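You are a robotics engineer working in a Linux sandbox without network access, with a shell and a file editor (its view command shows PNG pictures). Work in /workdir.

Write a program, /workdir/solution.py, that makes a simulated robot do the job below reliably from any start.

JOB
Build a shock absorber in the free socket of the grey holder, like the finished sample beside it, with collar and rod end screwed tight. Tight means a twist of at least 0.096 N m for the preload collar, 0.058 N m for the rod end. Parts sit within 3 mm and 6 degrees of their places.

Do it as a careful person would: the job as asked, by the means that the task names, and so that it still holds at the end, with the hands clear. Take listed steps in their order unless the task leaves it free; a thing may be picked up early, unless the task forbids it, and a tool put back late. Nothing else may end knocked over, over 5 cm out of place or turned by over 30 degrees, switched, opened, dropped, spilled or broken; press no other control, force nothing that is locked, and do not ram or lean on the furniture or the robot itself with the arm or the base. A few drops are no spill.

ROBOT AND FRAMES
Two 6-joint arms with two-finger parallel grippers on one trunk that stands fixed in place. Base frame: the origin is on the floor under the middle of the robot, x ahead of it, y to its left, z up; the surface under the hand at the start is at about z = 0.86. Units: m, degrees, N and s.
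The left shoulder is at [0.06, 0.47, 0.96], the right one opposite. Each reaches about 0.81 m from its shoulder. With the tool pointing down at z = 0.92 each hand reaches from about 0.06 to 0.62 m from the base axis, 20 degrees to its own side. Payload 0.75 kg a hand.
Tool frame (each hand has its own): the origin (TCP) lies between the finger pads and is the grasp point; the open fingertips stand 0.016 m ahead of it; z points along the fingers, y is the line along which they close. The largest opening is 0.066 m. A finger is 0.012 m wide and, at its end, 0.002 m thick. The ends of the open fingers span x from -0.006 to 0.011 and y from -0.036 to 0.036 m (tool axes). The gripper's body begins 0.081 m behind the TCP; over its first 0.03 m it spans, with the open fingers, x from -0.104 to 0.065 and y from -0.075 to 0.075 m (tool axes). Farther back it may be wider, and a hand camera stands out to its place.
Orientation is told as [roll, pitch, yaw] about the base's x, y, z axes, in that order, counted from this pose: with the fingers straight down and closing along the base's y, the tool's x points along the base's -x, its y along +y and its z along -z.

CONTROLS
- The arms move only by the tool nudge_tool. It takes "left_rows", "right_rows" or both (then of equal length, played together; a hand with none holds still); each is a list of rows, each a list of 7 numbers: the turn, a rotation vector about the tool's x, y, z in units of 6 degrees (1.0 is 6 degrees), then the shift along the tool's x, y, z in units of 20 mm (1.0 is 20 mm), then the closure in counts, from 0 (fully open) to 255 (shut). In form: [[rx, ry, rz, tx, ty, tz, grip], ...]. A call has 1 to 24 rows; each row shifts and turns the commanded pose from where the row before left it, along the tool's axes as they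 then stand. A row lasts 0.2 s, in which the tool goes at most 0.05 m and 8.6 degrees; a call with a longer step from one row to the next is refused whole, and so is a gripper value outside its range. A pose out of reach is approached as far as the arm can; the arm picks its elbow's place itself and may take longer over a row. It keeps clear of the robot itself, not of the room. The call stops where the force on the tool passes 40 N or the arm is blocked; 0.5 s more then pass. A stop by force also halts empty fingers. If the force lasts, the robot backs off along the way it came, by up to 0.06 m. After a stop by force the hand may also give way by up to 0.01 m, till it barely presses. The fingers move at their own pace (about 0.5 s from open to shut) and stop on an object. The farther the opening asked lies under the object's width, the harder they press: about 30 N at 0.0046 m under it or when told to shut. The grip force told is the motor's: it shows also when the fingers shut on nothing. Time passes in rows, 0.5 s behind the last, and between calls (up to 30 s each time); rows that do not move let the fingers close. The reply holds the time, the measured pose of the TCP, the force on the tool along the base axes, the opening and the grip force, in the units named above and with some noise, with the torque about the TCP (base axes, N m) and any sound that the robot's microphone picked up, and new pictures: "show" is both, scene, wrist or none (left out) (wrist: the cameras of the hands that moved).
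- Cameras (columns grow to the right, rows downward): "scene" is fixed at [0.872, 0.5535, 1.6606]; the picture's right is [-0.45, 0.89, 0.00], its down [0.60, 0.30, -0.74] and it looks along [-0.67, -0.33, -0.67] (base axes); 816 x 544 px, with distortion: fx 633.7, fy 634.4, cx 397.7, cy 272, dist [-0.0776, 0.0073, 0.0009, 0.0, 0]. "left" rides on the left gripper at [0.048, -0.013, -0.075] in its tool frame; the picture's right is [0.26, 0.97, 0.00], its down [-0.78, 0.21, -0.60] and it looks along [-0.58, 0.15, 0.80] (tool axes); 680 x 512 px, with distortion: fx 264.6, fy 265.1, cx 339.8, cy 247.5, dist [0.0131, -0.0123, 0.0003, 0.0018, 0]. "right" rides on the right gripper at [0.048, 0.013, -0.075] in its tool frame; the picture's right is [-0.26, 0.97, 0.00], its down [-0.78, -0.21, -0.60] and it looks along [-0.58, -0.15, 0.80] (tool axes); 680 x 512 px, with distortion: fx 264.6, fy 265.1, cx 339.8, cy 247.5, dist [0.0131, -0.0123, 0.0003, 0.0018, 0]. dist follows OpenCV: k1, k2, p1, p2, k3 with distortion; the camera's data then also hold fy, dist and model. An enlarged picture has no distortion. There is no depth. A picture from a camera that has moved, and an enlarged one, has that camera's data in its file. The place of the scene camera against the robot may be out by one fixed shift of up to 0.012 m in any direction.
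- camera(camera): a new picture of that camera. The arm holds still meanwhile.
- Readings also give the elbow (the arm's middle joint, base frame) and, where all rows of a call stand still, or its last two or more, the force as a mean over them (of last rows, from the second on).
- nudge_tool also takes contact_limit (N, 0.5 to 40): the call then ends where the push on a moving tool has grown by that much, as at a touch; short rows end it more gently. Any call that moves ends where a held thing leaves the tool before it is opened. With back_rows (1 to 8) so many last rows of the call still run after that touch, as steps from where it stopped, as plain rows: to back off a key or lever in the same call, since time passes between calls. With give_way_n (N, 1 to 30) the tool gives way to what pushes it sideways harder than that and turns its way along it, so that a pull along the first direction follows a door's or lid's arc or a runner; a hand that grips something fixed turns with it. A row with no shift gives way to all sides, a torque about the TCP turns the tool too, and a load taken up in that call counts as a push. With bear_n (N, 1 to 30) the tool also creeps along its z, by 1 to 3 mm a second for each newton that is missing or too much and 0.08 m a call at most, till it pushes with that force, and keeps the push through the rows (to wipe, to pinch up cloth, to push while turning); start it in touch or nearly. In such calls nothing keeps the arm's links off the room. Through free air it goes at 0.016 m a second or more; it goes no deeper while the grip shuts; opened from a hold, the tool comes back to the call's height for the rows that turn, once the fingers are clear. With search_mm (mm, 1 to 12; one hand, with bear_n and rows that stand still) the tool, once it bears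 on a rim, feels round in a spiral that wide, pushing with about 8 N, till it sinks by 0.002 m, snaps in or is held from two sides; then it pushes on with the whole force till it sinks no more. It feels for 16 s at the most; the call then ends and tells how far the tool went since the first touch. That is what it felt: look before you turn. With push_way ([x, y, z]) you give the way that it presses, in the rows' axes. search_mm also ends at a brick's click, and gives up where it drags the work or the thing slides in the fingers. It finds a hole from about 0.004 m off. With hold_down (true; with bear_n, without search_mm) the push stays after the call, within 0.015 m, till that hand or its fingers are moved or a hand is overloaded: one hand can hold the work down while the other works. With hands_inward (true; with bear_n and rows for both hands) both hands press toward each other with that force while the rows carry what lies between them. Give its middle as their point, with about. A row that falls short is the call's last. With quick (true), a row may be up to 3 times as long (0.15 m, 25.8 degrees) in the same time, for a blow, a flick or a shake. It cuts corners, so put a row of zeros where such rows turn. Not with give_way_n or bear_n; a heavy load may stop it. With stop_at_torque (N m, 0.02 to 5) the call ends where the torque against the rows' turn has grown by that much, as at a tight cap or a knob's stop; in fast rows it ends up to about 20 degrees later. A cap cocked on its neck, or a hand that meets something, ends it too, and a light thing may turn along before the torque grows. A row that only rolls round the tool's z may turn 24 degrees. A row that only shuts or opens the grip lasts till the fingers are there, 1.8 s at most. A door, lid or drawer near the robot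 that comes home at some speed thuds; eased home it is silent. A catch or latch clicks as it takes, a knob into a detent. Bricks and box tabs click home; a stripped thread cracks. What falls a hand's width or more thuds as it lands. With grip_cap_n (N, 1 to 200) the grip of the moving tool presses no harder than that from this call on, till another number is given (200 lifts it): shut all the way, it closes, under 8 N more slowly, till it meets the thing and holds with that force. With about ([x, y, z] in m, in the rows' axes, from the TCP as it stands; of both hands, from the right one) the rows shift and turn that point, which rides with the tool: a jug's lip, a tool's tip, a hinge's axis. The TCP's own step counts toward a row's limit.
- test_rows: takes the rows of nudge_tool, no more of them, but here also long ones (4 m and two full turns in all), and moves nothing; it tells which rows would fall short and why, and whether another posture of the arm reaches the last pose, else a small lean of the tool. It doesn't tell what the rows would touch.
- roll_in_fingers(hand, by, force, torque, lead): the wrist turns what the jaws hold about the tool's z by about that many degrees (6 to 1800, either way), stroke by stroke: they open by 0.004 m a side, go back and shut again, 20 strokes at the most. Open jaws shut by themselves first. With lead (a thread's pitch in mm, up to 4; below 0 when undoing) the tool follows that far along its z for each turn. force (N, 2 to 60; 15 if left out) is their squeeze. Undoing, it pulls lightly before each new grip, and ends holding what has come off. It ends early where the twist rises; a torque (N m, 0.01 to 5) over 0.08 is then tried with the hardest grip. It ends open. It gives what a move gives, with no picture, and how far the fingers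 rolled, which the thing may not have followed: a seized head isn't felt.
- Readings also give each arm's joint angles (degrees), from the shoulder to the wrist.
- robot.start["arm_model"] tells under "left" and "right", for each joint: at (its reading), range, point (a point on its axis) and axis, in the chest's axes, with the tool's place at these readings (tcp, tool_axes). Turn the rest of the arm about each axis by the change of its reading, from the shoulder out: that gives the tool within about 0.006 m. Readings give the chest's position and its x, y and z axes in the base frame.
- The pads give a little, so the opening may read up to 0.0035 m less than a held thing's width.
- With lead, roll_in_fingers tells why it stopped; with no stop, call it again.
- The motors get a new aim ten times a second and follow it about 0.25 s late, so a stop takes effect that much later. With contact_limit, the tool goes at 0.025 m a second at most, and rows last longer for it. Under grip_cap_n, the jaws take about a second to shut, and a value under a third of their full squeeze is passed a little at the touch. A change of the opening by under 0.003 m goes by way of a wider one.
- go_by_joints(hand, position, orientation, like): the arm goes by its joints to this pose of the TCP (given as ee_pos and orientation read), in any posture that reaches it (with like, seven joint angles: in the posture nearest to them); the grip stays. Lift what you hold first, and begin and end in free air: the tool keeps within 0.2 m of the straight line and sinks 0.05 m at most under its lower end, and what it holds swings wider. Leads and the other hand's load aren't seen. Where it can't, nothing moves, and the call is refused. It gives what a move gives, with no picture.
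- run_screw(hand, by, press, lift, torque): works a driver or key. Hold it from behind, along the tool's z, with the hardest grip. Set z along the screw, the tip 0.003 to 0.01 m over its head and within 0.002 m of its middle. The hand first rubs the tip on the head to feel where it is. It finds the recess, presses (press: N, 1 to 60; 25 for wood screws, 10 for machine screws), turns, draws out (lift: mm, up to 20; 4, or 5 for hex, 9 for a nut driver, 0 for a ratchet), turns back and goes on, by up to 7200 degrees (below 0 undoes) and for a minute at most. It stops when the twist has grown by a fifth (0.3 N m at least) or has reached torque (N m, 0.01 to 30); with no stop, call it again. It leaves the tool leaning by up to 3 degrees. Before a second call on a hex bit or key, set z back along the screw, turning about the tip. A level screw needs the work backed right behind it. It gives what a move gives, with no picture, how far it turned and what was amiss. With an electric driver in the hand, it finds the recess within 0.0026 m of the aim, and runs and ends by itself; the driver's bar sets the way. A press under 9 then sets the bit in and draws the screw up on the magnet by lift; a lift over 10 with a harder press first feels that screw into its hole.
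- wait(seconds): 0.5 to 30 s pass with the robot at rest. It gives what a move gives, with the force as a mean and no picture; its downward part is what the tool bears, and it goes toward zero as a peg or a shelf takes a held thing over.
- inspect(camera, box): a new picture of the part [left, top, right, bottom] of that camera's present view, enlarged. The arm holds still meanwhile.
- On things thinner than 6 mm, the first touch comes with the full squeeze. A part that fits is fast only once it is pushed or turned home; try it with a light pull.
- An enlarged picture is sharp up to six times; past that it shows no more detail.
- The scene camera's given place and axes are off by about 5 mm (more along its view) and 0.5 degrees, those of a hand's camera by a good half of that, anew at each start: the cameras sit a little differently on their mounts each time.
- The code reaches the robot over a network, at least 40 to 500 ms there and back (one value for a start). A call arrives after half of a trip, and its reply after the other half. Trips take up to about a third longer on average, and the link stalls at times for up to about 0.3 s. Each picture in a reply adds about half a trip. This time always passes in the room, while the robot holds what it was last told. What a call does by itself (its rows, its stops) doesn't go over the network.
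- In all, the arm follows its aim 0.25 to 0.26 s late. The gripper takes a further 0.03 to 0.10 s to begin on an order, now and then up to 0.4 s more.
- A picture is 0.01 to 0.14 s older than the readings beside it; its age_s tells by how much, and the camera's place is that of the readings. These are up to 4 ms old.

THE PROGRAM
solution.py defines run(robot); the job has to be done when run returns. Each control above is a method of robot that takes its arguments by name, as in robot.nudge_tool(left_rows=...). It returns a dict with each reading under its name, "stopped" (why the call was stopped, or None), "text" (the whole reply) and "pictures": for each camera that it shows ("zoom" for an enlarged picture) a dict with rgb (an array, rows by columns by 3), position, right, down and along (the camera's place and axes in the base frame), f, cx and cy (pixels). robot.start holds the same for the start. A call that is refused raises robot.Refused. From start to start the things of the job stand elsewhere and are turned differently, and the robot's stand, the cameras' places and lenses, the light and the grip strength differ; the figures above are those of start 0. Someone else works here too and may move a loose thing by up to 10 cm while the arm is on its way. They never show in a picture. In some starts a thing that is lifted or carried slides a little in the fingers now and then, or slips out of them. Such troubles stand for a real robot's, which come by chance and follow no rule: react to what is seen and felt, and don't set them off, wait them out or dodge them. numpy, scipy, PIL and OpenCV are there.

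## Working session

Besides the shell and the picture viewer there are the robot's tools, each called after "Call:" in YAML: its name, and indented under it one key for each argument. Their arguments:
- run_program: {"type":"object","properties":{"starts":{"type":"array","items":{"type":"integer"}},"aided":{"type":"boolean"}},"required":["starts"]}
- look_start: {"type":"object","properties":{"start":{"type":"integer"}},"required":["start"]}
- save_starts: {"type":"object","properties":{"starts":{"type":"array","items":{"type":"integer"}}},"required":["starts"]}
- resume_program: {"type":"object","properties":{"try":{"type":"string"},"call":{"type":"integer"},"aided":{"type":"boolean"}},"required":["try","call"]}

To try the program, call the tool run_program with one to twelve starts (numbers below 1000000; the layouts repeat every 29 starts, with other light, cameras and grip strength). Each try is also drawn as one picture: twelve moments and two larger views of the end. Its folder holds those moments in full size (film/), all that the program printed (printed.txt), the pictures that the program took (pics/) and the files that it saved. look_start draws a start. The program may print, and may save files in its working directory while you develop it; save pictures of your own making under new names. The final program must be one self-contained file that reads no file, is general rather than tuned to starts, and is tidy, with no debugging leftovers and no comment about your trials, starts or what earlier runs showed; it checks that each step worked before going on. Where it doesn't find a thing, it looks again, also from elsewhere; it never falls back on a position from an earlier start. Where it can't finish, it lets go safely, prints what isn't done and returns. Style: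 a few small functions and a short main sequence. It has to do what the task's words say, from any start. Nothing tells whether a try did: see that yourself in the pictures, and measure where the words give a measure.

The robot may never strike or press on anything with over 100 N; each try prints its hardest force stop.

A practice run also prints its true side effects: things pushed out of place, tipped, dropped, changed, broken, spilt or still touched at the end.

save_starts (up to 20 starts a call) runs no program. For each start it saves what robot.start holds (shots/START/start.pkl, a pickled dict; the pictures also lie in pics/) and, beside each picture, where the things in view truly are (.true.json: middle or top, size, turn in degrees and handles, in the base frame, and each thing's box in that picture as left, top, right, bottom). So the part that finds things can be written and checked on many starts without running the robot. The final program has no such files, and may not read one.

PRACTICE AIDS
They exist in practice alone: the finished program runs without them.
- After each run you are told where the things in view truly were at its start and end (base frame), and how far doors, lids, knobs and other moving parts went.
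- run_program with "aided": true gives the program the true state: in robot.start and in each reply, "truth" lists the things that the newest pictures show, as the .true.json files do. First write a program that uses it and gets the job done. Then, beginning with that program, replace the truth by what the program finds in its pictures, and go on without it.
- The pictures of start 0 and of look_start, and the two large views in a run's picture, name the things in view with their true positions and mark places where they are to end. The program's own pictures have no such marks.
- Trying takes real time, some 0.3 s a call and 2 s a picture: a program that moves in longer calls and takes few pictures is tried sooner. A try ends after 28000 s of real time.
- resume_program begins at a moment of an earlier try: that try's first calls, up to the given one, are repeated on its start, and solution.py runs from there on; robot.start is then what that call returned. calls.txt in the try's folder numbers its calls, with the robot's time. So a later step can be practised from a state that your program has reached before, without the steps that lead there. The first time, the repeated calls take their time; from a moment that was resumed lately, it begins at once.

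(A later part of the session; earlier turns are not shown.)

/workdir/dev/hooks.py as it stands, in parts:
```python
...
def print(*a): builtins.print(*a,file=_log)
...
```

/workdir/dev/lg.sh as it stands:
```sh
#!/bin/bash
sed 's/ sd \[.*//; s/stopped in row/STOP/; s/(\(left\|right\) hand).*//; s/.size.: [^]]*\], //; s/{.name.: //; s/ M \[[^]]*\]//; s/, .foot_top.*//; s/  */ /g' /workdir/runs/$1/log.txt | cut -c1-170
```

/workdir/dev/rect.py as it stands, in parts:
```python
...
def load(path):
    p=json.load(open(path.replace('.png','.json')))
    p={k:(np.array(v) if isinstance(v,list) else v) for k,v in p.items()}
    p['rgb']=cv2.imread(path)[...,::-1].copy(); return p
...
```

```bash
cd /workdir; dev/lg.sh 020_start4 | grep -v "settle\| sink" | sed -n '1,400p' | awk '/saved collar_on/{f=1} f' | head -170
```

```text
== saved collar_on at call 135
turns left 30 -15 -100
 fit036 BUILD score 0.68 off [ 0.93 1.16 0.36 -0.07 -0.74 0.45]
 fit037 COLLAR score 0.57 off [ 1.08 -0.29 -0.21 -0.12 -0.79 4.02]
t=176.1 shut corner [ 1.16 -0.52 38.15] F [-4.1, 5.2, 0.6] open 28.8 grip 18.6 
t=181.3 turned corner [-0.71 -1.24 37.94] F [-10.5, 8.6, -0.8] open 28.8 grip 18.7 
t=188.5 shut corner [ 1.09 -0.12 38.64] F [-3.0, 4.4, 1.9] open 28.8 grip 18.1 
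t=193.5 turned corner [-0.54 -1.09 39.02] F [-9.5, 6.8, 0.6] open 28.7 grip 18.2 
t=201.3 shut corner [ 0.73 -0.31 39.1 ] F [-0.3, 1.3, 2.3] open 28.8 grip 18.5 
t=205.1 turned corner [-0.57 -1.34 39.13] F [-9.2, 7.0, -0.7] open 28.8 grip 19.0 
 fit038 BUILD score 0.65 off [ 0.17 0.38 -0.54 0.29 -0.35 0.3 ]
 fit039 COLLAR score 0.57 off [ 0.25 0.66 0.41 0.25 -0.08 -2.34]
stroke 2 -99.2898481997466 [ -0.05 0.5 37.77 0.05 0.18 -97.59] 'preload collar', 'centre': [0.475, 0.02, 0.902], 'yaw': 174.0, 'tilt': 0
t=212.9 shut corner [ 0.66 -0.47 38.32] F [-7.1, 8.1, 0.8] open 28.7 grip 18.7 
t=218.3 turned corner [-1. -1.54 38.52] F [-7.4, 5.7, 0.0] open 28.7 grip 19.4 
t=225.3 shut corner [-1.02 0.34 38.21] F [-5.8, 8.2, 0.1] open 28.6 grip 17.9 
t=229.2 turned corner [-0.2 -0.01 38.21] F [-10.5, 8.3, 1.4] open 28.6 grip 18.5 
t=236.4 shut corner [-0.01 -0.23 38.6 ] F [-2.6, 3.5, 0.5] open 28.7 grip 18.5 
t=240.2 turned corner [-0.53 -1.31 38.63] F [-8.5, 6.7, 0.5] open 28.7 grip 18.2 
 fit040 BUILD score 0.68 off [ 0.07 0.2 0.08 0.14 0.03 -0.29]
 fit041 COLLAR score 0.56 off [ 0.01 -0.25 -0.12 0.03 -0.14 -2.39]
stroke 5 -99.60763591233038 [-0. 0.26 36.95 0.2 -0.08 7.14] 'preload collar', 'centre': [0.475, 0.02, 0.901], 'yaw': -78.0, 'tilt': 0
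t=248.0 shut corner [-0.8 0.49 37.91] F [-1.4, 1.3, 2.9] open 28.8 grip 18.5 
t=251.8 turned corner [-0.33 -0.2 38.21] F [-9.4, 6.6, 1.0] open 28.8 grip 18.5 
t=259.1 shut corner [ 0.86 0.13 37.53] F [-2.7, 3.1, 1.7] open 28.8 grip 18.3 
t=263.3 turned corner [ 0.06 -1.04 37.53] F [-8.6, 5.8, 0.5] open 28.8 grip 18.4 
t=270.6 shut corner [ 0.51 -0.39 37.21] F [-0.6, -1.1, 2.4] open 28.8 grip 18.1 
t=274.4 turned corner [-0.6 -0.97 37.33] F [-8.6, 6.6, -0.2] open 28.8 grip 19.5 
 fit042 BUILD score 0.68 off [-0.08 -0.02 -0.05 0.03 -0.03 -0.32]
 fit043 COLLAR score 0.58 off [ 0.14 -0.03 0.11 0.01 -0.01 0.45]
stroke 8 -99.5702193741114 [ -0.03 0.4 36.35 0.08 -0.24 114.11] 'preload collar', 'centre': [0.475, 0.02, 0.901], 'yaw': 25.0, 'tilt': 0
t=282.2 shut corner [ 0.27 -0.35 37.13] F [-1.5, 0.2, 0.4] open 28.8 grip 19.3 
t=286.6 turned corner [-0.63 -0.59 37.33] F [-7.6, 4.8, 0.4] open 28.8 grip 18.6 
t=293.8 shut corner [ 0.32 0.16 37.1 ] F [-5.6, 8.0, 0.3] open 28.7 grip 18.2 
t=297.6 turned corner [-0.44 -0.77 36.82] F [-8.5, 6.6, -0.2] open 28.6 grip 17.9 
t=304.9 shut corner [ 0.79 0.03 37.92] F [-5.7, 7.9, 0.1] open 28.7 grip 18.9 
t=309.9 turned corner [-0.63 -1.51 37.82] F [-9.6, 7.2, -0.7] open 28.7 grip 18.2 
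 fit044 BUILD score 0.69 off [-0.07 -0.21 -0.06 -0.07 0.08 0.4 ]
 fit045 COLLAR score 0.60 off [ 0.02 0.05 -0.18 0.03 0.08 0.57]
stroke 11 -99.32135891757304 [ -0.01 0.35 35.47 0.26 0.23 -138.05] 'preload collar', 'centre': [0.475, 0.02, 0.9], 'yaw': 131.0, 'tilt': 0
t=317.8 shut corner [ 0.51 0.08 36.82] F [-3.0, 2.5, 1.8] open 28.8 grip 18.5 
t=322.0 turned corner [-0.52 -1.02 36.81] F [-8.3, 6.0, 0.0] open 28.8 grip 18.6 
t=329.1 shut corner [ 1.08 0.18 36.32] F [-5.9, 8.9, 0.1] open 28.8 grip 18.5 
t=334.9 turned corner [-0.86 -1.15 36.02] F [-6.7, 5.0, -0.4] open 28.8 grip 18.3 
t=342.2 shut corner [-0.74 0.43 36.03] F [-2.2, 2.6, 1.3] open 28.8 grip 18.7 
t=346.1 turned corner [-0.41 0.33 36.02] F [-10.2, 7.5, -0.8] open 28.8 grip 19.0 
 fit046 BUILD score 0.70 off [-0.18 0.02 0.19 0.01 -0.02 0.06]
 fit047 COLLAR score 0.58 off [ 0.03 -0.01 0.09 -0.13 0.06 -3.57]
stroke 14 -99.56201004118715 [ 0.02 0.33 34.86 0.16 0.04 -34.83] 'preload collar', 'centre': [0.475, 0.02, 0.899], 'yaw': -121.0, 'tilt': 0
t=354.0 shut corner [-0.51 0.36 35.81] F [-6.1, 8.9, 0.7] open 28.7 grip 17.5 
t=357.8 turned corner [-0.34 -0.3 36.01] F [-9.3, 7.0, -0.4] open 28.7 grip 17.3 
t=365.3 shut corner [ 1.23 -0.25 35.7 ] F [0.1, 0.8, 3.0] open 28.7 grip 18.1 
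t=369.1 turned corner [-0.71 -1.06 35.81] F [-8.0, 5.3, -0.1] open 28.8 grip 18.8 
t=376.4 shut corner [ 0.38 -0.4 35.7 ] F [-0.3, 1.2, 2.1] open 28.8 grip 18.9 
t=380.2 turned corner [-0.37 0.08 35.49] F [-9.3, 6.0, 0.7] open 28.7 grip 18.1 
 fit048 BUILD score 0.74 off [ 0.07 -0.12 -0.12 -0.05 0.07 0.01]
 fit049 COLLAR score 0.57 off [ 0.11 -0.03 0.15 -0.06 -0.16 -1.4 ]
stroke 17 -99.21688574580392 [ 0.08 0.42 34.35 0.18 -0.28 70.38] 'preload collar', 'centre': [0.475, 0.02, 0.899], 'yaw': 67.0, 'tilt': 0
t=388.0 shut corner [ 0.52 -0.09 36.12] F [-4.7, 6.3, 0.2] open 28.7 grip 19.3 
 >> 227 nudge_tool STOP 11 
t=390.7 turned corner [ 2.42 -4.28 35.75] F [3.8, -2.7, 3.5] open 28.7 grip 18.8 STOP 11 
 fit050 BUILD score 0.77 off [-0.41 0.3 0.24 -0.27 0.33 0.01]
 fit051 COLLAR score 0.57 off [-0.2 0.02 0.15 0. 0.21 2.48]
stroke 18 -59.50643877384286 [-0.11 0.35 34.38 0.21 0.02 28.35] 'preload collar', 'centre': [0.475, 0.02, 0.899], 'yaw': 72.0, 'tilt': 0
== saved collar at call 231
--- bump stop left 35 -50 -45
 fit052 STOP score 0.79 off [ 1.13 0.61 -0.61 -0.05 0.12 -2.02]
 fit053 STOP score 0.86 off [-0.46 -0.16 0.06 -0.01 0.09 0.49]
t=404.1 gripped corner [-112.96 110.91 1.72] F [0.6, -1.3, 2.9] open 13.2 grip 7.8 
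 fit054 STOP score 0.82 off [ 0.31 -0.74 0.26 -1.15 -0.17 1. ]
 fit055 HOLDER score 0.68 off [-0.39 -0.28 0.93 0.04 0.09 0.04]
 fit056 STOP score 0.83 off [-0.33 0.37 -0.18 0.04 0.09 -0.07]
 fit057 BUILD score 0.78 off [ 0.62 -0.66 -1.49 -0.6 -0.59 0.11]
hover [ 1.01 -3.04 147.43 -0.63 0.41 115.86] axis [ 0.47 -0.21 -1.08 -0.59 -0.5 0.69]
t=427.2 pushed corner [ 1.31 -0.5 87.56] F [5.1, -4.2, 9.9] open 13.2 grip 9.5 
 fit058 STOP score 0.77 off [ 0.64 -0.12 0.31 0.74 -0.49 2.98]
pushed [ 1.11 0.13 86.74 1.25 0.55 119.04]
 fit059 BUILD score 0.74 off [-0.06 0.01 -0.34 0.26 0.54 -0.21]
 fit060 STOP score 0.85 off [ 0.61 -0.03 1.94 -0.22 0.06 2.78]
seated [ -0.27 0.54 86.94 -0.2 -0.19 121.82] 'bump stop', 'centre': [0.476, 0.02, 0.952], 'yaw': 28.0, 'tilt': 0
== saved stop_on at call 266
== saved stop at call 266
--- shock spring left 35 -55 -45
 fit061 SPRING score 0.62 off [ 0.61 0.15 -1.2 -0.24 -0.21 -12.59]
 fit062 SPRING score 0.60 off [-0.31 0.34 -0.12 -0. -0.12 -0.99]
t=443.2 gripped corner [-80.72 -30.95 41.49] F [0.5, -0.5, 3.1] open 24.4 grip 9.9 
 fit063 SPRING score 0.62 off [ 0.94 -0.07 0.73 -0.16 -0.44 13.88]
 fit064 HOLDER score 0.58 off [ 0.42 -0.01 -1.01 0.04 -0.14 -0.03]
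 fit065 SPRING score 0.60 off [ 0.07 0.34 -0.23 -0.07 0.04 0.11]
 fit066 BUILD score 0.41 off [ 0.88 -0.92 0.64 -0.5 -0.53 0.07]
hover [ 0.92 -0.83 136.08 -0.06 0.26 -2.01] axis [ 1.3 -1.12 -0.78 -0.83 -0.49 0.55]
t=471.7 pushed corner [ 3.19 -2.48 85.48] F [-4.5, 3.6, 3.0] open 24.4 grip 9.8 
 fit067 SPRING score 0.61 off [-0.49 1.27 0.28 1.44 0.29 1.47]
pushed [-0.11 0.76 44.16 0.27 0.58 -0.48]
 fit068 BUILD score 0.60 off [-1. 0.8 -0.03 0.38 0.47 0.21]
 fit069 SPRING score 0.70 off [ 0.23 0.09 0.85 -0.03 -0.33 -0.47]
seated [ 0.24 0.08 44.05 -0.03 -0.33 -0.94] 'shock spring', 'centre': [0.476, 0.019, 0.936], 'yaw': -92.0, 'tilt': 0
== saved spring_on at call 308
== saved spring at call 308
--- spring cup right 40 25 10
 fit070 CUP score 0.70 off [-0.2 -1.64 3.21 -0.05 -0.16 -2.55]
 fit071 CUP score 0.75 off [-0.28 0.13 1.13 -0.03 0.02 0.09]
t=491.1 gripped corner [ -52.64 -254.57 6.89] F [0.3, 0.8, 3.6] open 26.0 grip 9.7 
 fit072 CUP score 0.81 off [-0.01 -0.67 -0.68 0.07 0.1 -1.63]
 fit073 HOLDER score 0.70 off [-0.18 -0.4 0.03 -0.03 0.18 -0.15]
 fit074 CUP score 0.77 off [-0.41 0.34 0.42 -0.06 -0.12 -0.62]
 fit075 BUILD score 0.45 off [ 0.42 -0.62 0.32 0.19 -0.08 0.06]
hover [ 3.09 0.27 135.03 -0.04 -0.29 -24.68] axis [ 0.72 -0.95 -0.51 -0.27 -0.1 0.82]
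t=511.9 pushed corner [ 1.4 0.21 107.67] F [-0.2, -0.4, 5.4] open 26.0 grip 9.6 
 fit076 CUP score 0.77 off [-0.09 -0.17 0.49 -1. 0.75 1. ]
pushed [ 1.23 0.58 105.86 -0.41 0.66 -23.75]
 fit077 BUILD score 0.57 off [-0.1 0.23 0.29 0.34 -0.14 0.49]
 fit078 CUP score 0.76 off [-0.5 0.38 0.81 -0.14 -0.12 1.73]
seated [ -0.3 0.55 105.01 -0.17 -0.09 -22.01] 'spring cup', 'centre': [0.475, 0.02, 0.971], 'yaw': -110.0, 'tilt': 0
== saved cup_on at call 341
== saved cup at call 341
--- rod end right 35 30 30
 fit079 ROD_END score 0.74 off [ 1.13 0.15 4.03 -0.09 0.05 2.08]
 fit080 ROD_END score 0.73 off [ 0.76 -0.51 0.11 -0.06 0.1 -0.26]
t=531.7 gripped corner [ -8.98 -269.88 6.2 ] F [-2.5, -2.1, 3.0] open 12.0 grip 10.4 
 fit081 ROD_END score 0.71 off [ 0.31 0.39 0.21 0.33 -0.86 -1.17]
 fit082 HOLDER score 0.74 off [ 0.17 -0.37 0.03 -0.05 -0.02 0.01]
 fit083 ROD_END score 0.72 off [ 0.15 0.21 -0.3 -0.04 -0.09 -0.05]
 fit084 BUILD score 0.53 off [0.34 0.58 0.22 0.27 0.13 0.1 ]
hover [ 3. 0.05 137.8 0.25 -0.22 -86.16] axis [ 0.95 -0.14 -0.01 0.34 -0.1 1.42]
t=554.4 pushed corner [ 0.56 -0.17 125.56] F [7.2, 9.4, 4.5] open 12.0 grip 11.1 
 fit085 ROD_END score 0.75 off [-0.12 -0.17 0.03 -0.7 -0.65 0.46]
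pushed [ 0.08 0.39 123.44 -0.9 0.45 -86.21]
 fit086 BUILD score 0.61 off [-0.86 -0.12 0.03 -0.15 0.02 0.58]
 fit087 ROD_END score 0.77 off [-0.91 -0.46 1.31 -0.38 -0.21 0.58]
seated [ -0.52 0.87 123.31 -0.46 0.11 -85.63] 'rod end', 'centre': [0.475, 0.02, 0.995], 'yaw': -176.0, 'tilt': 0
== saved end_on at call 377
turns left 35 5 -100
 fit088 BUILD score 0.54 off [ 0.1 0.01 -0.98 -0.46 0.25 1.17]
 fit089 ROD_END score 0.61 off [-0.36 -0.72 0.17 -0.25 -0.17 -4.7 ]
t=575.5 shut corner [ 0.94 0.58 133.31] F [5.3, -8.6, 7.7] open 6.2 grip 29.1 
t=580.0 turned corner [ -1.5 -1.09 133.42] F [-10.1, 6.8, 0.1] open 6.2 grip 28.6 
 fit090 BUILD score 0.48 off [-0.15 -0.18 0.22 0.01 0.06 0.68]
 fit091 ROD_END score 0.71 off [-0.67 -0.04 -0.01 -1.12 0.88 0.57]
stroke 0 -98.91716013724137 [ -0.61 1.06 123.27 -0.68 -0.75 166.31] 'rod end', 'centre': [0.475, 0.02, 0.995], 'yaw': 80.0, 'tilt': 0
t=588.4 shut corner [ 0.04 1.37 132.42] F [-6.6, 9.8, -0.1] open 13.4 grip 19.1 
t=594.0 turned corner [ -0.83 0.76 132.79] F [-10.4, 8.2, -0.2] open 12.5 grip 18.4 
 fit092 BUILD score 0.48 off [-0.1 0.48 0.13 0.37 -0.08 0.74]
 fit093 ROD_END score 0.72 off [-0.32 -0.12 -0.47 0.06 0.38 11.1 ]
stroke 1 -99.18352884343561 [ -0.65 0.73 122.59 -0.09 -0.36 73.23] 'rod end', 'centre': [0.475, 0.02, 0.995], 'yaw': -12.0, 'tilt': 0
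t=602.8 shut corner [ 0.28 0.51 132.62] F [3.7, -7.7, 6.9] open 6.2 grip 27.3 
t=607.7 turned corner [ -1.56 -1. 132.84] F [-12.3, 7.3, 0.0] open 6.2 grip 27.5 
 fit094 BUILD score 0.44 off [ 0.32 0.36 0. 0.09 -0.16 0.31]
 fit095 ROD_END score 0.60 off [-0.02 0.7 0.51 0.21 0.08 6.02]
stroke 2 -99.54417752622916 [ -0.3 1.33 122.91 0.42 -0.27 -25.3 ] 'rod end', 'centre': [0.475, 0.02, 0.995], 'yaw': -100.0, 'tilt': 0
t=616.2 shut corner [ 1.84 0.79 133.25] F [-1.2, 3.4, -0.6] open 13.3 grip 19.7 
t=620.6 turned corner [ -1.75 -1.27 133.31] F [-10.6, 7.0, -0.8] open 12.5 grip 19.7 
 fit096 BUILD score 0.44 off [-0.16 0.05 -0.06 0.02 -0.02 0.44]
 fit097 ROD_END score 0.63 off [ 0.53 0.38 -0.43 -0.07 -0.31 19.44]
stroke 3 -98.77113264623908 [ -0.34 0.69 122.27 0.21 0.01 -109.63] 'rod end', 'centre': [0.475, 0.02, 0.994], 'yaw': 167.0, 'tilt': 0
t=629.4 shut corner [ 0.7 0.92 132.31] F [3.4, -5.9, 4.5] open 6.2 grip 27.4 
t=633.8 turned corner [ -2.82 -0.68 132.51] F [-11.4, 8.0, 0.9] open 6.2 grip 27.3 
 fit098 BUILD score 0.47 off [-0.27 -0.01 0.24 0.14 0.16 0.44]
 fit099 ROD_END score 0.59 off [ 0.56 -0.8 0.38 -0.11 -0.03 6.2 ]
stroke 4 -99.2722213440784 [ -0.35 1.66 122.45 -0.16 -0.36 152.29] 'rod end', 'centre': [0.475, 0.02, 0.994], 'yaw': 80.0, 'tilt': 0
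t=642.3 shut corner [ 1.17 0.24 132.13] F [-7.2, 10.8, -0.2] open 13.4 grip 19.2 
t=646.8 turned corner [ -1.82 -0.92 132.09] F [-10.6, 7.0, 1.1] open 12.5 grip 19.4 
 fit100 BUILD score 0.47 off [ 0.54 -0.04 -0.13 -0.13 -0.01 0.9 ]
 fit101 ROD_END score 0.52 off [ 0.17 0.19 0.42 -0.22 0.2 -2.23]
stroke 5 -99.00684555532654 [ -0.39 1.92 122.67 -0.14 -0.16 46.06] 'rod end', 'centre': [0.475, 0.02, 0.994], 'yaw': -13.0, 'tilt': 0
t=655.6 shut corner [ 2.05 1.7 131.61] F [-5.0, 8.2, -0.4] open 6.2 grip 26.8 
t=660.4 turned corner [ -2.24 -2.04 131.6 ] F [-11.1, 7.1, -0.7] open 6.2 grip 26.7 
 fit102 BUILD score 0.51 off [-0.45 -0.28 -0.08 -0.08 -0.14 0.54]
 fit103 ROD_END score 0.54 off [ 0.57 0.04 -0.38 0.38 0.04 5.79]
stroke 6 -98.97025533617193 [ -0.04 1.45 122.09 0.39 -0.37 -52.13] 'rod end', 'centre': [0.475, 0.02, 0.994], 'yaw': -101.0, 'tilt': 0
```

```bash
cd /workdir; dev/lg.sh 020_start3 | grep -v "settle\| sink" | awk '/saved collar_on/{f=1} f' | cut -c1-140 | tail -120 | head -80
```

```text
 fit031 COLLAR score 0.63 off [-0.13 0.04 0.27 0.08 0.1 -1.09]
t=129.0 shut corner [ 0.66 0.21 40.34] F [-3.0, 6.9, -0.5] open 28.8 grip 18.9 
t=135.2 turned corner [ 0.68 -0.66 40.57] F [-5.6, 3.0, 1.0] open 28.8 grip 18.8 
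t=143.2 shut corner [ 1.25 0.83 39.44] F [0.0, 0.1, 2.5] open 28.8 grip 18.7 
t=148.9 turned corner [ 0.38 -0.9 40.08] F [-5.2, 3.5, 1.0] open 28.8 grip 18.3 
t=157.3 shut corner [ 0.22 0.86 38.67] F [-2.5, 6.3, 0.9] open 28.8 grip 18.7 
t=161.8 turned corner [ 0.59 -0.52 39.17] F [-6.9, 4.6, 0.4] open 28.8 grip 18.6 
 fit032 BUILD score 0.81 off [ 0.88 0.25 0.47 0.28 -0.56 -1.01]
 fit033 COLLAR score 0.65 off [-0.03 0.05 -0.37 0.17 -0.15 3.91]
stroke 2 -104.82497209578167 [ 0.1 -0.13 37.45 -0.28 0.53 157.38] 'preload collar', 'centre': [0.425, -0.03, 0.902], 'yaw': 69.0, 'tilt': 0
t=170.6 shut corner [ 1.92 0.72 38.87] F [-1.7, 1.6, 1.5] open 28.8 grip 18.2 
t=176.3 turned corner [ 0.14 -1.32 39.25] F [-4.8, 2.9, 0.2] open 28.8 grip 18.0 
t=184.3 shut corner [ 0.79 0.51 37.56] F [-3.0, 6.4, -1.0] open 29.0 grip 18.2 
t=191.3 turned corner [ 0.33 -1.2 37.94] F [-5.7, 5.1, -0.8] open 28.8 grip 18.4 
t=199.3 shut corner [ 1.84 0.31 37.74] F [-2.5, 7.5, 0.2] open 28.8 grip 18.3 
t=206.4 turned corner [ 0.16 -1.54 38.2 ] F [-5.6, 3.0, 0.5] open 28.8 grip 17.6 
 fit034 BUILD score 0.78 off [ 0.08 -0.28 -0.23 -0.1 0.07 0.12]
 fit035 COLLAR score 0.63 off [-0.11 -0.04 -0.06 -0.14 0.11 -0.87]
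stroke 5 -105.03492330442768 [ 0.19 -0.06 36.51 0.18 -0.37 -158.01] 'preload collar', 'centre': [0.425, -0.03, 0.901], 'yaw': 116.0, 'tilt':
t=215.2 shut corner [ 1.55 0.55 37.56] F [-2.2, 8.3, 0.2] open 28.8 grip 18.7 
t=219.8 turned corner [-0.02 -2.14 38. ] F [-7.0, 4.9, -0.3] open 28.8 grip 19.3 
t=227.9 shut corner [ 1.43 0.2 36.67] F [-2.2, 6.2, 0.7] open 28.8 grip 18.9 
t=234.8 turned corner [ 0.01 -2.44 37.56] F [-7.1, 5.1, 0.8] open 28.8 grip 18.7 
t=242.6 shut corner [ 2.69 -0.26 37.35] F [-0.4, -1.6, 2.3] open 29.0 grip 18.8 
t=247.1 turned corner [-0.07 -2.45 37.55] F [-7.3, 5.8, 1.4] open 29.0 grip 18.8 
 fit036 BUILD score 0.85 off [ 0.15 0.28 0.12 0.09 -0.13 -0.78]
 fit037 COLLAR score 0.47 off [ 0.09 -0.06 0.2 -0.5 0.2 -2.51]
stroke 8 -104.496915677866 [ 0.1 -0.13 35.83 -0.11 0.28 -115.18] 'preload collar', 'centre': [0.425, -0.03, 0.9], 'yaw': 161.0, 'tilt': 0
t=256.3 shut corner [ 1.21 -0.08 36.69] F [-2.8, 6.3, 1.7] open 28.8 grip 18.5 
t=262.4 turned corner [ 0.22 -1.17 36.98] F [-7.5, 5.5, -0.7] open 28.8 grip 18.3 
t=270.5 shut corner [ 2.01 0.08 36.47] F [1.1, -1.9, 2.8] open 28.8 grip 18.8 
t=275.0 turned corner [ 0.12 -1.96 37.08] F [-5.6, 3.7, 0.3] open 28.8 grip 19.2 
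t=283.2 shut corner [ 2.54 0.45 35.98] F [-2.6, 6.6, 0.2] open 28.8 grip 18.2 
t=289.3 turned corner [-0.06 -2.23 36.7 ] F [-4.1, 3.5, -0.2] open 28.8 grip 18.1 
 fit038 BUILD score 0.89 off [ 0.16 0.46 -0.23 0.14 -0.05 0.09]
 fit039 COLLAR score 0.61 off [ 0.08 -0.19 0.09 0.07 -0.56 -4.11]
stroke 11 -105.05451742616283 [ -0.05 -0.27 35.05 -0.29 -0.27 -73.89] 'preload collar', 'centre': [0.425, -0.03, 0.899], 'yaw': -153.0, 'til
t=298.0 shut corner [ 1.94 0.51 35.89] F [-3.1, 7.3, 0.3] open 28.8 grip 17.6 
t=304.5 turned corner [ 0.47 -1.58 36.23] F [-5.0, 4.3, -0.6] open 28.8 grip 17.7 
t=313.1 shut corner [ 1.21 0.23 34.27] F [-1.1, 2.1, 0.4] open 28.6 grip 19.1 
t=318.0 turned corner [ 0.56 -0.19 35.02] F [-7.6, 7.6, -0.1] open 29.0 grip 19.6 
t=326.0 shut corner [ 0.95 0.49 34.29] F [-2.6, 6.7, 0.8] open 28.8 grip 18.8 
t=332.9 turned corner [ 0.39 -0.82 35.25] F [-7.2, 5.9, 0.3] open 29.0 grip 19.3 
 fit040 BUILD score 0.88 off [ 0.36 0.15 0.3 0.16 -0.05 -0.18]
 fit041 COLLAR score 0.59 off [ 0.12 -0.4 0.18 -0.14 0.01 0.01]
stroke 14 -105.44985389450419 [ -0.15 -0.68 34.38 -0.49 -0.08 -30.12] 'preload collar', 'centre': [0.425, -0.03, 0.899], 'yaw': 22.0, 'tilt'
t=341.8 shut corner [ 2.17 0.5 35.57] F [-0.8, 0.6, 1.8] open 28.8 grip 18.6 
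t=346.7 turned corner [-2.15 -8.28 45.56] F [-4.6, 1.2, 3.5] open 16.2 grip 18.6 
t=354.8 shut corner [ 1.26 0.35 33.8 ] F [-2.1, 6.5, -0.6] open 28.8 grip 18.4 
t=360.9 turned corner [ 0.68 0.4 34.57] F [-8.0, 6.2, -0.1] open 29.0 grip 19.2 
t=368.9 shut corner [ 1.03 0.49 35.5 ] F [-1.6, 4.1, 2.2] open 28.8 grip 18.3 
t=375.0 turned corner [-2.72 -9.15 45.64] F [-4.1, 0.2, 3.7] open 15.5 grip 18.5 
 fit042 BUILD score 0.80 off [-0.16 -0.36 -0.06 -0.16 0.07 0.14]
 fit043 COLLAR score 0.61 off [ 0.2 0.33 0.21 -0.08 0.06 0.5 ]
stroke 17 -104.85660090749099 [-0.04 -0.31 34.4 -0.56 0.16 15.77] 'preload collar', 'centre': [0.425, -0.03, 0.899], 'yaw': 24.0, 'tilt': 0
t=383.9 shut corner [ 1.66 -0.02 34.77] F [-1.0, -0.1, 2.0] open 28.8 grip 18.7 
t=388.5 turned corner [ -3.3 -10.25 45.24] F [-4.8, 0.4, 2.7] open 15.3 grip 18.5 
t=396.6 shut corner [ 2.03 0.26 35.08] F [-1.9, 5.0, 0.7] open 28.8 grip 18.4 
t=403.1 turned corner [ 0.52 -0.77 34.96] F [-7.8, 7.0, -0.1] open 29.0 grip 19.2 
t=411.1 shut corner [ 1.06 0.22 34.57] F [-5.0, 9.6, -0.8] open 28.8 grip 19.1 
t=416.1 turned corner [ 0.65 -0.15 34.82] F [-7.6, 7.0, -0.6] open 29.0 grip 18.8 
 fit044 BUILD score 0.84 off [-0.11 0.22 0.15 0.04 -0.04 -0.56]
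 fit045 COLLAR score 0.62 off [-0.24 -0.06 0.14 -0.04 -0.11 0.78]
stroke 20 -105.52620385811771 [-0.1 -0.55 34.34 -0.45 0.26 60.76] 'preload collar', 'centre': [0.425, -0.03, 0.899], 'yaw': 21.0, 'tilt': 0
t=424.9 shut corner [ 1.77 0.45 35.37] F [-0.5, 0.9, 0.9] open 28.8 grip 18.3 
t=431.9 turned corner [ 0.76 0.51 35.43] F [-6.6, 5.8, -0.4] open 29.0 grip 19.5 
t=440.3 shut corner [ 2.01 0.24 34.99] F [-0.7, 1.5, 2.4] open 28.8 grip 18.5 
t=447.2 turned corner [ 0.65 0.77 35.11] F [-7.7, 7.6, -0.5] open 29.0 grip 19.4 
t=455.2 shut corner [ 1.3 0.67 35.59] F [-2.2, 1.5, 1.2] open 29.0 grip 18.4 
t=460.1 turned corner [ 0.47 -0.42 35.49] F [-7.4, 5.9, 0.5] open 29.0 grip 18.6 
 fit046 BUILD score 0.85 off [ 0.01 -0.1 0.01 -0.02 0.01 -0.71]
 fit047 COLLAR score 0.63 off [-0.02 -0.03 0.11 0.02 -0.08 0.72]
stroke 23 -105.52080056312053 [ -0.07 -0.56 34.31 -0.27 0.42 105.42] 'preload collar', 'centre': [0.425, -0.03, 0.899], 'yaw': 21.0, 'tilt':
t=468.9 shut corner [ 1.4 0.61 34.38] F [-0.7, 1.8, 1.0] open 28.8 grip 18.0 
t=475.5 turned corner [ 0.78 -0.09 34.95] F [-7.5, 6.7, 1.0] open 29.0 grip 18.5 
t=484.0 shut corner [ 1. 0.29 35.29] F [0.2, -3.4, 3.6] open 28.8 grip 18.6 
t=488.5 turned corner [ 0.49 -0.23 35.38] F [-7.1, 6.2, 0.6] open 29.0 grip 19.1 
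t=496.7 shut corner [ 0.87 0.39 35.78] F [-2.6, 6.9, -0.1] open 28.8 grip 19.0 
t=501.6 turned corner [-2.39 -8.01 45.62] F [-3.7, -0.4, 3.8] open 16.2 grip 18.4 
 fit048 BUILD score 0.75 off [ 0.02 -0.11 -0.29 -0.01 -0. 0.07]
```

```bash
cd /workdir; dev/lg.sh 020_start4 | grep -v "settle\| sink" | awk '/saved end_on/{f=1} f' | grep -v "fit" | cut -c1-150 | tail -72; cat runs/020_start4/printed.txt | tail -30 | cut -c1-300
```

```text
stroke 3 -98.77113264623908 [ -0.34 0.69 122.27 0.21 0.01 -109.63] 'rod end', 'centre': [0.475, 0.02, 0.994], 'yaw': 167.0, 'tilt': 0
t=629.4 shut corner [ 0.7 0.92 132.31] F [3.4, -5.9, 4.5] open 6.2 grip 27.4 
t=633.8 turned corner [ -2.82 -0.68 132.51] F [-11.4, 8.0, 0.9] open 6.2 grip 27.3 
stroke 4 -99.2722213440784 [ -0.35 1.66 122.45 -0.16 -0.36 152.29] 'rod end', 'centre': [0.475, 0.02, 0.994], 'yaw': 80.0, 'tilt': 0
t=642.3 shut corner [ 1.17 0.24 132.13] F [-7.2, 10.8, -0.2] open 13.4 grip 19.2 
t=646.8 turned corner [ -1.82 -0.92 132.09] F [-10.6, 7.0, 1.1] open 12.5 grip 19.4 
stroke 5 -99.00684555532654 [ -0.39 1.92 122.67 -0.14 -0.16 46.06] 'rod end', 'centre': [0.475, 0.02, 0.994], 'yaw': -13.0, 'tilt': 0
t=655.6 shut corner [ 2.05 1.7 131.61] F [-5.0, 8.2, -0.4] open 6.2 grip 26.8 
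t=660.4 turned corner [ -2.24 -2.04 131.6 ] F [-11.1, 7.1, -0.7] open 6.2 grip 26.7 
stroke 6 -98.97025533617193 [ -0.04 1.45 122.09 0.39 -0.37 -52.13] 'rod end', 'centre': [0.475, 0.02, 0.994], 'yaw': -101.0, 'tilt': 0
t=668.8 shut corner [ -0.06 -0.28 130.53] F [-6.7, 9.1, -0.1] open 13.3 grip 19.4 
t=674.4 turned corner [ -1.46 0.12 130.86] F [-10.0, 7.5, 0.1] open 12.5 grip 20.2 
stroke 7 -98.94564018221477 [ -0.02 1.45 121.85 0.84 0.36 -155.08] 'rod end', 'centre': [0.475, 0.02, 0.994], 'yaw': 167.0, 'tilt': 0
t=683.3 shut corner [ 0.48 1.11 131.52] F [-3.6, 5.9, -0.2] open 6.2 grip 27.6 
t=688.6 turned corner [ -1.92 -2.26 131.42] F [-11.9, 7.9, -0.1] open 6.2 grip 27.8 
stroke 8 -99.38943667898128 [ -0.33 1.61 122.37 -0.23 -0.54 99.38] 'rod end', 'centre': [0.475, 0.02, 0.994], 'yaw': 80.0, 'tilt': 0
t=697.2 shut corner [ 0.23 0.7 130.4 ] F [-4.1, 7.3, -0.3] open 13.3 grip 19.2 
t=701.6 turned corner [ -1.56 -0.18 130.81] F [-10.9, 7.2, -0.1] open 12.5 grip 19.0 
stroke 9 -99.60749596224802 [ -0.14 1.09 121.61 0.47 -0.66 -6.96] 'rod end', 'centre': [0.475, 0.02, 0.993], 'yaw': -14.0, 'tilt': 0
t=710.5 shut corner [ 2.17 1.27 130.51] F [3.5, -5.9, 5.7] open 6.3 grip 19.8 
t=716.1 turned corner [ -2.3 -0.25 130.79] F [-9.9, 7.1, -0.4] open 6.3 grip 20.6 
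stroke 10 -99.77282742170847 [ 0.07 1.06 121.45 0.41 0.41 -113.81] 'rod end', 'centre': [0.475, 0.02, 0.993], 'yaw': -101.0, 'tilt': 0
t=725.1 shut corner [ -0.37 1.67 129.9 ] F [1.8, -2.7, 4.1] open 13.4 grip 19.5 
t=729.7 turned corner [ -1.25 1.13 129.89] F [-10.6, 7.9, -0.7] open 12.5 grip 19.3 
stroke 11 -99.69489703601454 [ 0.08 0.92 121.2 -0.23 -0.21 136.32] 'rod end', 'centre': [0.475, 0.02, 0.993], 'yaw': 166.0, 'tilt': 0
t=738.4 shut corner [ 0.56 1.19 128.58] F [6.1, -10.5, 7.2] open 11.8 grip 19.7 
t=743.2 turned corner [ -1.43 1.09 129.65] F [-10.3, 7.9, 0.3] open 11.9 grip 20.8 
stroke 12 -99.42330404042556 [ 0.06 0.77 120.78 -0.02 -0.18 28.42] 'rod end', 'centre': [0.475, 0.02, 0.993], 'yaw': 65.0, 'tilt': 0
t=751.5 shut corner [ -1.22 3.59 128.64] F [-5.3, 8.2, -0.7] open 13.9 grip 19.3 
t=756.7 turned corner [ -0.33 3.09 129.32] F [-10.0, 7.3, -0.6] open 13.9 grip 19.0 
stroke 13 -98.78831071286211 [ -0.01 0.41 120.43 0.55 -0.47 -82.38] 'rod end', 'centre': [0.475, 0.02, 0.993], 'yaw': -40.0, 'tilt': 0
t=765.2 shut corner [ -0.56 1.98 128.47] F [-4.6, 8.9, 0.6] open 12.9 grip 19.3 
t=770.8 turned corner [ -0.95 1.04 129.18] F [-9.6, 6.7, -0.5] open 12.0 grip 18.8 
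stroke 14 -99.58222714587602 [ -0.06 0.38 120.3 -0.87 -0.09 172.08] 'rod end', 'centre': [0.475, 0.02, 0.992], 'yaw': -133.0, 'tilt': 0
t=779.5 shut corner [ -2.22 1.48 126.27] F [-0.5, -0.6, 0.6] open 12.5 grip 19.3 
t=784.2 turned corner [ -2.43 0.7 127.79] F [-11.9, 8.7, -0.2] open 12.5 grip 19.7 
stroke 15 -100.06139688527865 [ 0.08 0.3 119.89 0.18 -0.34 65.28] 'rod end', 'centre': [0.475, 0.02, 0.992], 'yaw': 121.0, 'tilt': 0
t=792.6 shut corner [ -0.71 2.06 129.47] F [2.7, -6.1, 4.5] open 13.9 grip 19.0 
t=797.6 turned corner [ -0.77 1.63 129.1 ] F [-9.7, 8.3, 1.1] open 13.9 grip 20.2 
stroke 16 -99.2987980656686 [ 0.03 0.4 119.78 0.34 -0.26 -43.91] 'rod end', 'centre': [0.475, 0.02, 0.992], 'yaw': 15.0, 'tilt': 0
t=806.3 shut corner [ -2.01 1.9 129.96] F [2.9, -5.3, 3.7] open 6.2 grip 28.2 
t=810.8 turned corner [ -2.31 1.52 130.06] F [-9.5, 7.5, -0.7] open 6.2 grip 27.7 
stroke 17 -99.18742043861047 [ -0.01 0.56 119.52 0.76 -0.21 -149.3 ] 'rod end', 'centre': [0.475, 0.02, 0.992], 'yaw': -101.0, 'tilt': 0
t=819.1 shut corner [ -1.15 2.82 128.95] F [0.8, -3.0, 2.8] open 13.4 grip 20.8 
t=826.3 turned corner [ -1.17 4.2 129.04] F [-11.1, 8.1, -0.2] open 13.3 grip 20.3 
stroke 18 -99.38758721778633 [ -0.11 0.44 119.46 -0.48 -0.39 98.42] 'rod end', 'centre': [0.475, 0.02, 0.992], 'yaw': 156.0, 'tilt': 0
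t=834.9 shut corner [ -2.05 3.04 128.57] F [-5.0, 8.6, 0.6] open 11.8 grip 19.8 
t=841.4 turned corner [ -1.71 3.06 128.36] F [-8.1, 5.8, 0.7] open 11.8 grip 19.5 
stroke 19 -99.32632520239984 [ -0.02 0.54 119.11 0.22 -0.71 -4.17] 'rod end', 'centre': [0.475, 0.02, 0.991], 'yaw': 52.0, 'tilt': 0
t=849.7 shut corner [ -2.63 2.24 128.57] F [-5.8, 10.1, 1.0] open 13.3 grip 19.5 
t=854.1 turned corner [ -0.76 3.25 128.33] F [-10.1, 6.8, 0.1] open 13.2 grip 19.1 
stroke 20 -98.80678276053905 [ -0.02 0.91 119.44 -0.25 0.21 -97.46] 'rod end', 'centre': [0.475, 0.02, 0.991], 'yaw': -55.0, 'tilt': 0
t=862.5 shut corner [ -1.96 3.95 128.05] F [-4.2, 5.3, 0.6] open 13.9 grip 19.0 
t=868.6 turned corner [ -0.41 4.42 128.13] F [-10.8, 7.8, 1.1] open 13.9 grip 19.6 
stroke 21 -99.04251129993038 [ -0.05 0.06 118.71 -0.36 -0.62 163.04] 'rod end', 'centre': [0.475, 0.02, 0.991], 'yaw': -159.0, 'tilt': 0
t=877.5 shut corner [ -2.53 3.49 126.93] F [-6.5, 11.1, 1.0] open 11.8 grip 20.5 
t=882.0 turned corner [ -1.78 4. 127.02] F [-10.0, 6.6, -0.6] open 12.0 grip 21.1 
stroke 22 -98.8578241019799 [ 0.02 0.57 119.11 0.16 -0.13 50.65] 'rod end', 'centre': [0.475, 0.02, 0.991], 'yaw': 112.0, 'tilt': 0
t=890.8 shut corner [ -1.69 3.31 126.53] F [2.3, -2.9, 1.8] open 13.6 grip 19.3 
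t=898.2 turned corner [ -3.44 2.28 127.86] F [-10.4, 6.4, 0.3] open 6.9 grip 21.2 
stroke 23 -99.30474717104872 [ 0.1 0.81 119.13 0.2 -0.04 -56.18] 'rod end', 'centre': [0.475, 0.02, 0.991], 'yaw': 94.0, 'tilt': 0
t=907.1 shut corner [ -3.28 4.33 127.41] F [-4.5, 8.4, 0.0] open 12.5 grip 17.9 
t=912.0 turned corner [ -2.17 3.3 127.64] F [-10.0, 7.4, -0.2] open 11.8 grip 17.9 
stroke 24 -99.17200022970076 [ 0.03 0.73 119.16 0.4 -0.25 -158.63] 'rod end', 'centre': [0.475, 0.02, 0.991], 'yaw': 58.0, 'tilt': 0
t=920.3 shut corner [ -2.58 4.61 126.21] F [2.3, -3.8, 2.4] open 13.6 grip 19.9 
t=925.2 turned corner [ -7.9 0.76 127.05] F [-10.8, 7.6, 0.7] open 6.2 grip 18.6 
stroke 25 -100.08695755835484 [ 0.1 1.05 119.32 -1.01 -0. 90.09] 'rod end', 'centre': [0.474, 0.02, 0.991], 'yaw': 59.0, 'tilt': 1
t=933.4 shut corner [ -4.21 5.35 127.79] F [-3.9, 6.7, -0.1] open 13.6 grip 19.6 
 >> 541 nudge_tool STOP 10 
t=936.8 turned corner [ -2.1 3.74 128.91] F [-5.7, 8.1, 0.6] open 12.7 grip 19.4 STOP 10 
stroke 26 -37.01594623601484 [ -0.18 0.36 119.08 0.07 -0.13 47.03] 'rod end', 'centre': [0.475, 0.02, 0.991], 'yaw': 58.0, 'tilt': 0
== saved end at call 545
```

```bash
cd /workdir; dev/lg.sh 020_start4 | awk '/--- preload/{f=1} /saved collar_on/{f=0} f' | cut -c1-110 | head -100; python3 - <<'E'
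import json,pickle
print([ (lambda t:(t['shock body']['yaw'] if 'shock body' in t else None))({t['name']:t for t in json.load(open(f'/workdir/shots/{k}/pics/000_scene.true.json'))['things']}) for k in range(29)])
s=pickle.load(open('/workdir/shots/0/start.pkl','rb')); print(s['arm_model']['left']['range'], s['arm_model']['right']['range'])
print([(t['name'],t['centre'],t['size']) for t in json.load(open(f'/workdir/shots/0/pics/000_scene.true.json'))['things']])
E
```

```text
--- preload collar right 45 45 0
 fit021 COLLAR score 0.65 off [-0.75 2.66 2.14 -0.05 -0. 2.11]
 fit022 COLLAR score 0.62 off [ 0.56 1.45 -0.61 0.12 -0.04 -0.12]
 sink [-4.69 -1.54 6.42] lag 0.0 [-4.2, -2.3, 2.1]
 sink [-2.85 0.4 5.24] lag 2.8 [-3.8, -1.5, 2.1]
 sink [-0.82 -0.65 3.17] lag 4.7 [-2.2, -2.1, 1.9]
 sink [-0.13 -0.84 0.39] lag 5.1 [-3.1, -2.4, 2.1]
 settle [-0.13 -0.84 0.39]
t=88.5 gripped corner [ -37.79 -150.15 5.18] F [-2.2, -1.6, 1.3] open 29.0 grip 9.7 
 fit023 COLLAR score 0.73 off [-0.72 0.34 1.29 -0.14 -0.05 -0.78]
 fit024 HOLDER score 0.75 off [ 0.41 -0.13 -0.04 0.09 -0.11 0.2 ]
 fit025 COLLAR score 0.30 off [ 0.31 0.09 -0.95 0.62 0.08 -0.33]
 fit026 BUILD score 0.76 off [ 0.15 -1.13 0.14 -0.15 -0.26 0.04]
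hover [ 0.39 0.63 133.63 0.38 0.69 161.35] axis [-0.38 -0.54 0.58 -0.18 -0. 0.01]
 sink [ 0.39 0.78 50.63] lag 0.0 [-4.0, -6.9, -1.2]
 sink [ 0.31 0.7 41.06] lag 0.0 [5.6, 13.3, 2.0]
 sink [-1.06 -0.55 29.52] lag 0.0 [-1.3, -2.8, -3.5]
 sink [ 0.61 -0.8 22.69] lag 0.2 [7.8, 14.2, 1.9]
 sink [-0.67 -1.05 15.23] lag 0.0 [8.7, 15.1, 0.8]
 sink [-0.5 0.39 11.13] lag 2.9 [0.0, -0.5, -1.9]
 sink [ 0.37 -0.43 6.79] lag 5.6 [6.1, 11.8, 1.7]
 settle [1.21 0.19 4.72]
 settle [-0.6 -2.02 -0.06]
 settle [-0.12 0.08 -0.48]
 sink [-0.12 0.1 3.52] lag 0.0 [3.5, 7.1, 2.0]
 sink [-0.29 0.48 1.62] lag 0.6 [3.7, 7.0, 1.4]
 sink [-0.68 -0.58 -4.14] lag 0.0 [-1.4, -2.4, -1.6]
 sink [-0.68 -0.47 34.16] lag 0.0 [-1.4, -2.4, -1.6]
t=111.4 pushed corner [ 1.13 0.31 75.37] F [-0.2, -0.7, -0.1] open 29.0 grip 9.7 
 fit027 COLLAR score 0.64 off [ 0.24 -0.46 0.89 -0.5 -0.15 -0.38]
pushed [ 0.43 0.61 72.37 0.58 -0.18 161.09]
 fit028 COLLAR score 0.70 off [-0.24 0.09 -0.06 -0.32 0.1 -3.77]
 fit029 BUILD score 0.93 off [ 0.07 0.13 0.15 -0.03 -0.18 0.05]
hover [ 0.95 -1.45 130.95 0.36 0.34 157.07] axis [-0.3 -0.4 0.73 -0.21 -0.18 0.06]
 sink [ 0.8 -1.27 47.96] lag 0.0 [8.2, 15.4, 2.0]
 sink [-0.24 -0.97 39.91] lag 0.0 [8.6, 15.8, 2.6]
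 sink [-0.6 -0.1 33.74] lag 0.8 [6.1, 12.2, 0.4]
 sink [ 0.46 -1.35 27.71] lag 1.8 [4.2, 9.6, 0.8]
 sink [ 0.45 -0.4 20.64] lag 1.7 [6.4, 12.8, -0.1]
 sink [-0.5 0.19 14.54] lag 2.6 [7.1, 13.1, 1.3]
 sink [-0.05 -0.73 6.41] lag 1.5 [8.0, 13.8, 0.4]
 sink [ 0.06 -0.75 -0.44] lag 1.1 [-0.2, -0.3, 0.9]
 settle [ 0.05 -0.74 2.06]
 settle [ 0.03 -0.09 2.14]
 sink [ 0.01 -0.08 6.14] lag 0.0 [4.1, 5.2, 1.4]
 sink [0.46 0. 6.35] lag 2.7 [-1.1, -2.3, 0.7]
 sink [-0.05 0.5 4.35] lag 3.2 [2.5, 5.5, 2.0]
 sink [-0.15 -0.24 1.87] lag 3.2 [2.5, 4.3, 1.6]
 sink [-0.45 0.11 -0.73] lag 2.5 [2.5, 5.7, 1.7]
 sink [-0.57 0.25 37.57] lag 0.0 [2.5, 5.7, 1.7]
 sink [ 0.58 -0.16 34.73] lag 4.2 [0.5, 2.5, 1.9]
t=130.2 pushed corner [ 0.47 -0.31 71.26] F [-1.2, -0.6, 1.1] open 29.0 grip 9.7 
 fit030 COLLAR score 0.65 off [ 0.07 0.02 0.03 0.07 -0.2 -0.83]
pushed [ 0.07 -0.28 68.07 0.68 -1.93 156.51]
 fit031 COLLAR score 0.73 off [ 0.13 0.11 0.11 -0.09 0.14 0.42]
 fit032 BUILD score 0.78 off [ 0.19 -0.16 -0.06 -0. -0.16 0.2 ]
hover [ 0.52 -0.6 133.76 0.29 0.08 156.4 ] axis [-0.12 -0.56 0.67 -0.21 -0.34 0.26]
 sink [ 0.22 -0.41 50.76] lag 0.0 [-4.4, -8.2, -1.0]
 sink [ 0.25 0.2 38.82] lag 0.0 [7.8, 15.7, 2.6]
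 sink [-0.48 -0.07 30.57] lag 0.0 [8.0, 14.8, 1.5]
 sink [ 0.27 -0.74 27.62] lag 4.0 [1.8, 3.5, -1.2]
 sink [ 0.17 0.19 20.24] lag 3.7 [6.9, 13.4, 1.1]
 sink [-0.04 -0.19 14.09] lag 4.5 [7.1, 12.0, 1.3]
 sink [-1.38 0.33 5.53] lag 3.0 [7.1, 12.5, 0.5]
 settle [ 0.26 -0.01 7.08]
 sink [ 0.24 0.01 11.08] lag 0.0 [-0.3, -0.1, 2.4]
 sink [-0.44 0.48 6.37] lag 0.0 [3.3, 5.0, 2.3]
 sink [-0.36 -0.59 1.82] lag 0.0 [2.7, 6.0, 1.7]
 sink [-0.23 -0.7 1.83] lag 1.8 [-4.1, -10.3, -1.3]
 sink [ 0.46 -0.64 1.15] lag 3.0 [-2.3, -2.9, 0.2]
 sink [0.58 0.4 1.03] lag 4.0 [2.4, 3.9, 1.7]
 sink [-0.19 0.5 -0.77] lag 3.2 [-2.7, -4.6, 0.7]
 sink [-0.42 0.64 37.53] lag 0.0 [-2.7, -4.6, 0.7]
 sink [-0.49 0.03 33.75] lag 3.2 [-1.2, -1.0, 1.2]
 sink [-0.42 -0.01 26.21] lag 2.7 [2.0, 3.4, 1.9]
 sink [ 0.13 0.24 18.54] lag 2.0 [2.3, 3.7, 2.1]
 sink [-0.45 -0.52 12.17] lag 2.6 [1.1, 1.6, 1.6]
 sink [-0.47 -1.22 4.64] lag 2.1 [0.8, -0.7, 2.1]
 sink [ 0.53 -0.08 1.75] lag 3.9 [1.5, 2.5, 1.8]
 sink [ 0.84 -0.6 0.06] lag 3.9 [-2.0, -3.7, 2.7]
t=155.5 pushed corner [ 1.54 -0.79 41.3 ] F [-2.0, -3.7, 2.7] open 29.0 grip 9.7 
 fit033 COLLAR score 0.57 off [ 0.04 0.37 -0.35 1.66 -1.35 -1.29]
pushed [ 0.66 -0.92 37.9 1.3 1. 155.61]
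 fit034 BUILD score 0.76 off [-0.56 -0.71 -0.36 0.19 1.05 -0.29]
 fit035 COLLAR score 0.62 off [-0.13 -0.15 0.09 0. 0.4 -0.97]
seated [ 0.18 0.09 38.29 -0.53 0.12 154.64] 'preload collar', 'centre': [0.475, 0.02, 0.903], 'yaw': 70.0, 'ti
[-90.0, -90.0, -90.0, -90.0, -90.0, -90.0, -90.0, -90.0, -90.0, -90.0, -90.0, -90.0, -90.0, -90.0, -90.0, -90.0, -90.0, -90.0, -90.0, -90.0, -90.0, -90.0, -90.0, -90.0, -90.0, -90.0, -90.0, -90.0, -90.0]
[[-175.0, 175.0], [-104.0, 70.0], [0.0, 0.0], [2.0, 178.0], [-175.0, 175.0], [-105.0, 126.0], [-175.0, 175.0]] [[-175.0, 175.0], [-104.0, 70.0], [0.0, 0.0], [2.0, 178.0], [-175.0, 175.0], [-105.0, 126.0], [-175.0, 175.0]]Traceback (most recent call last):
  File "<stdin>", line 4, in <module>
KeyError: 'size'
```

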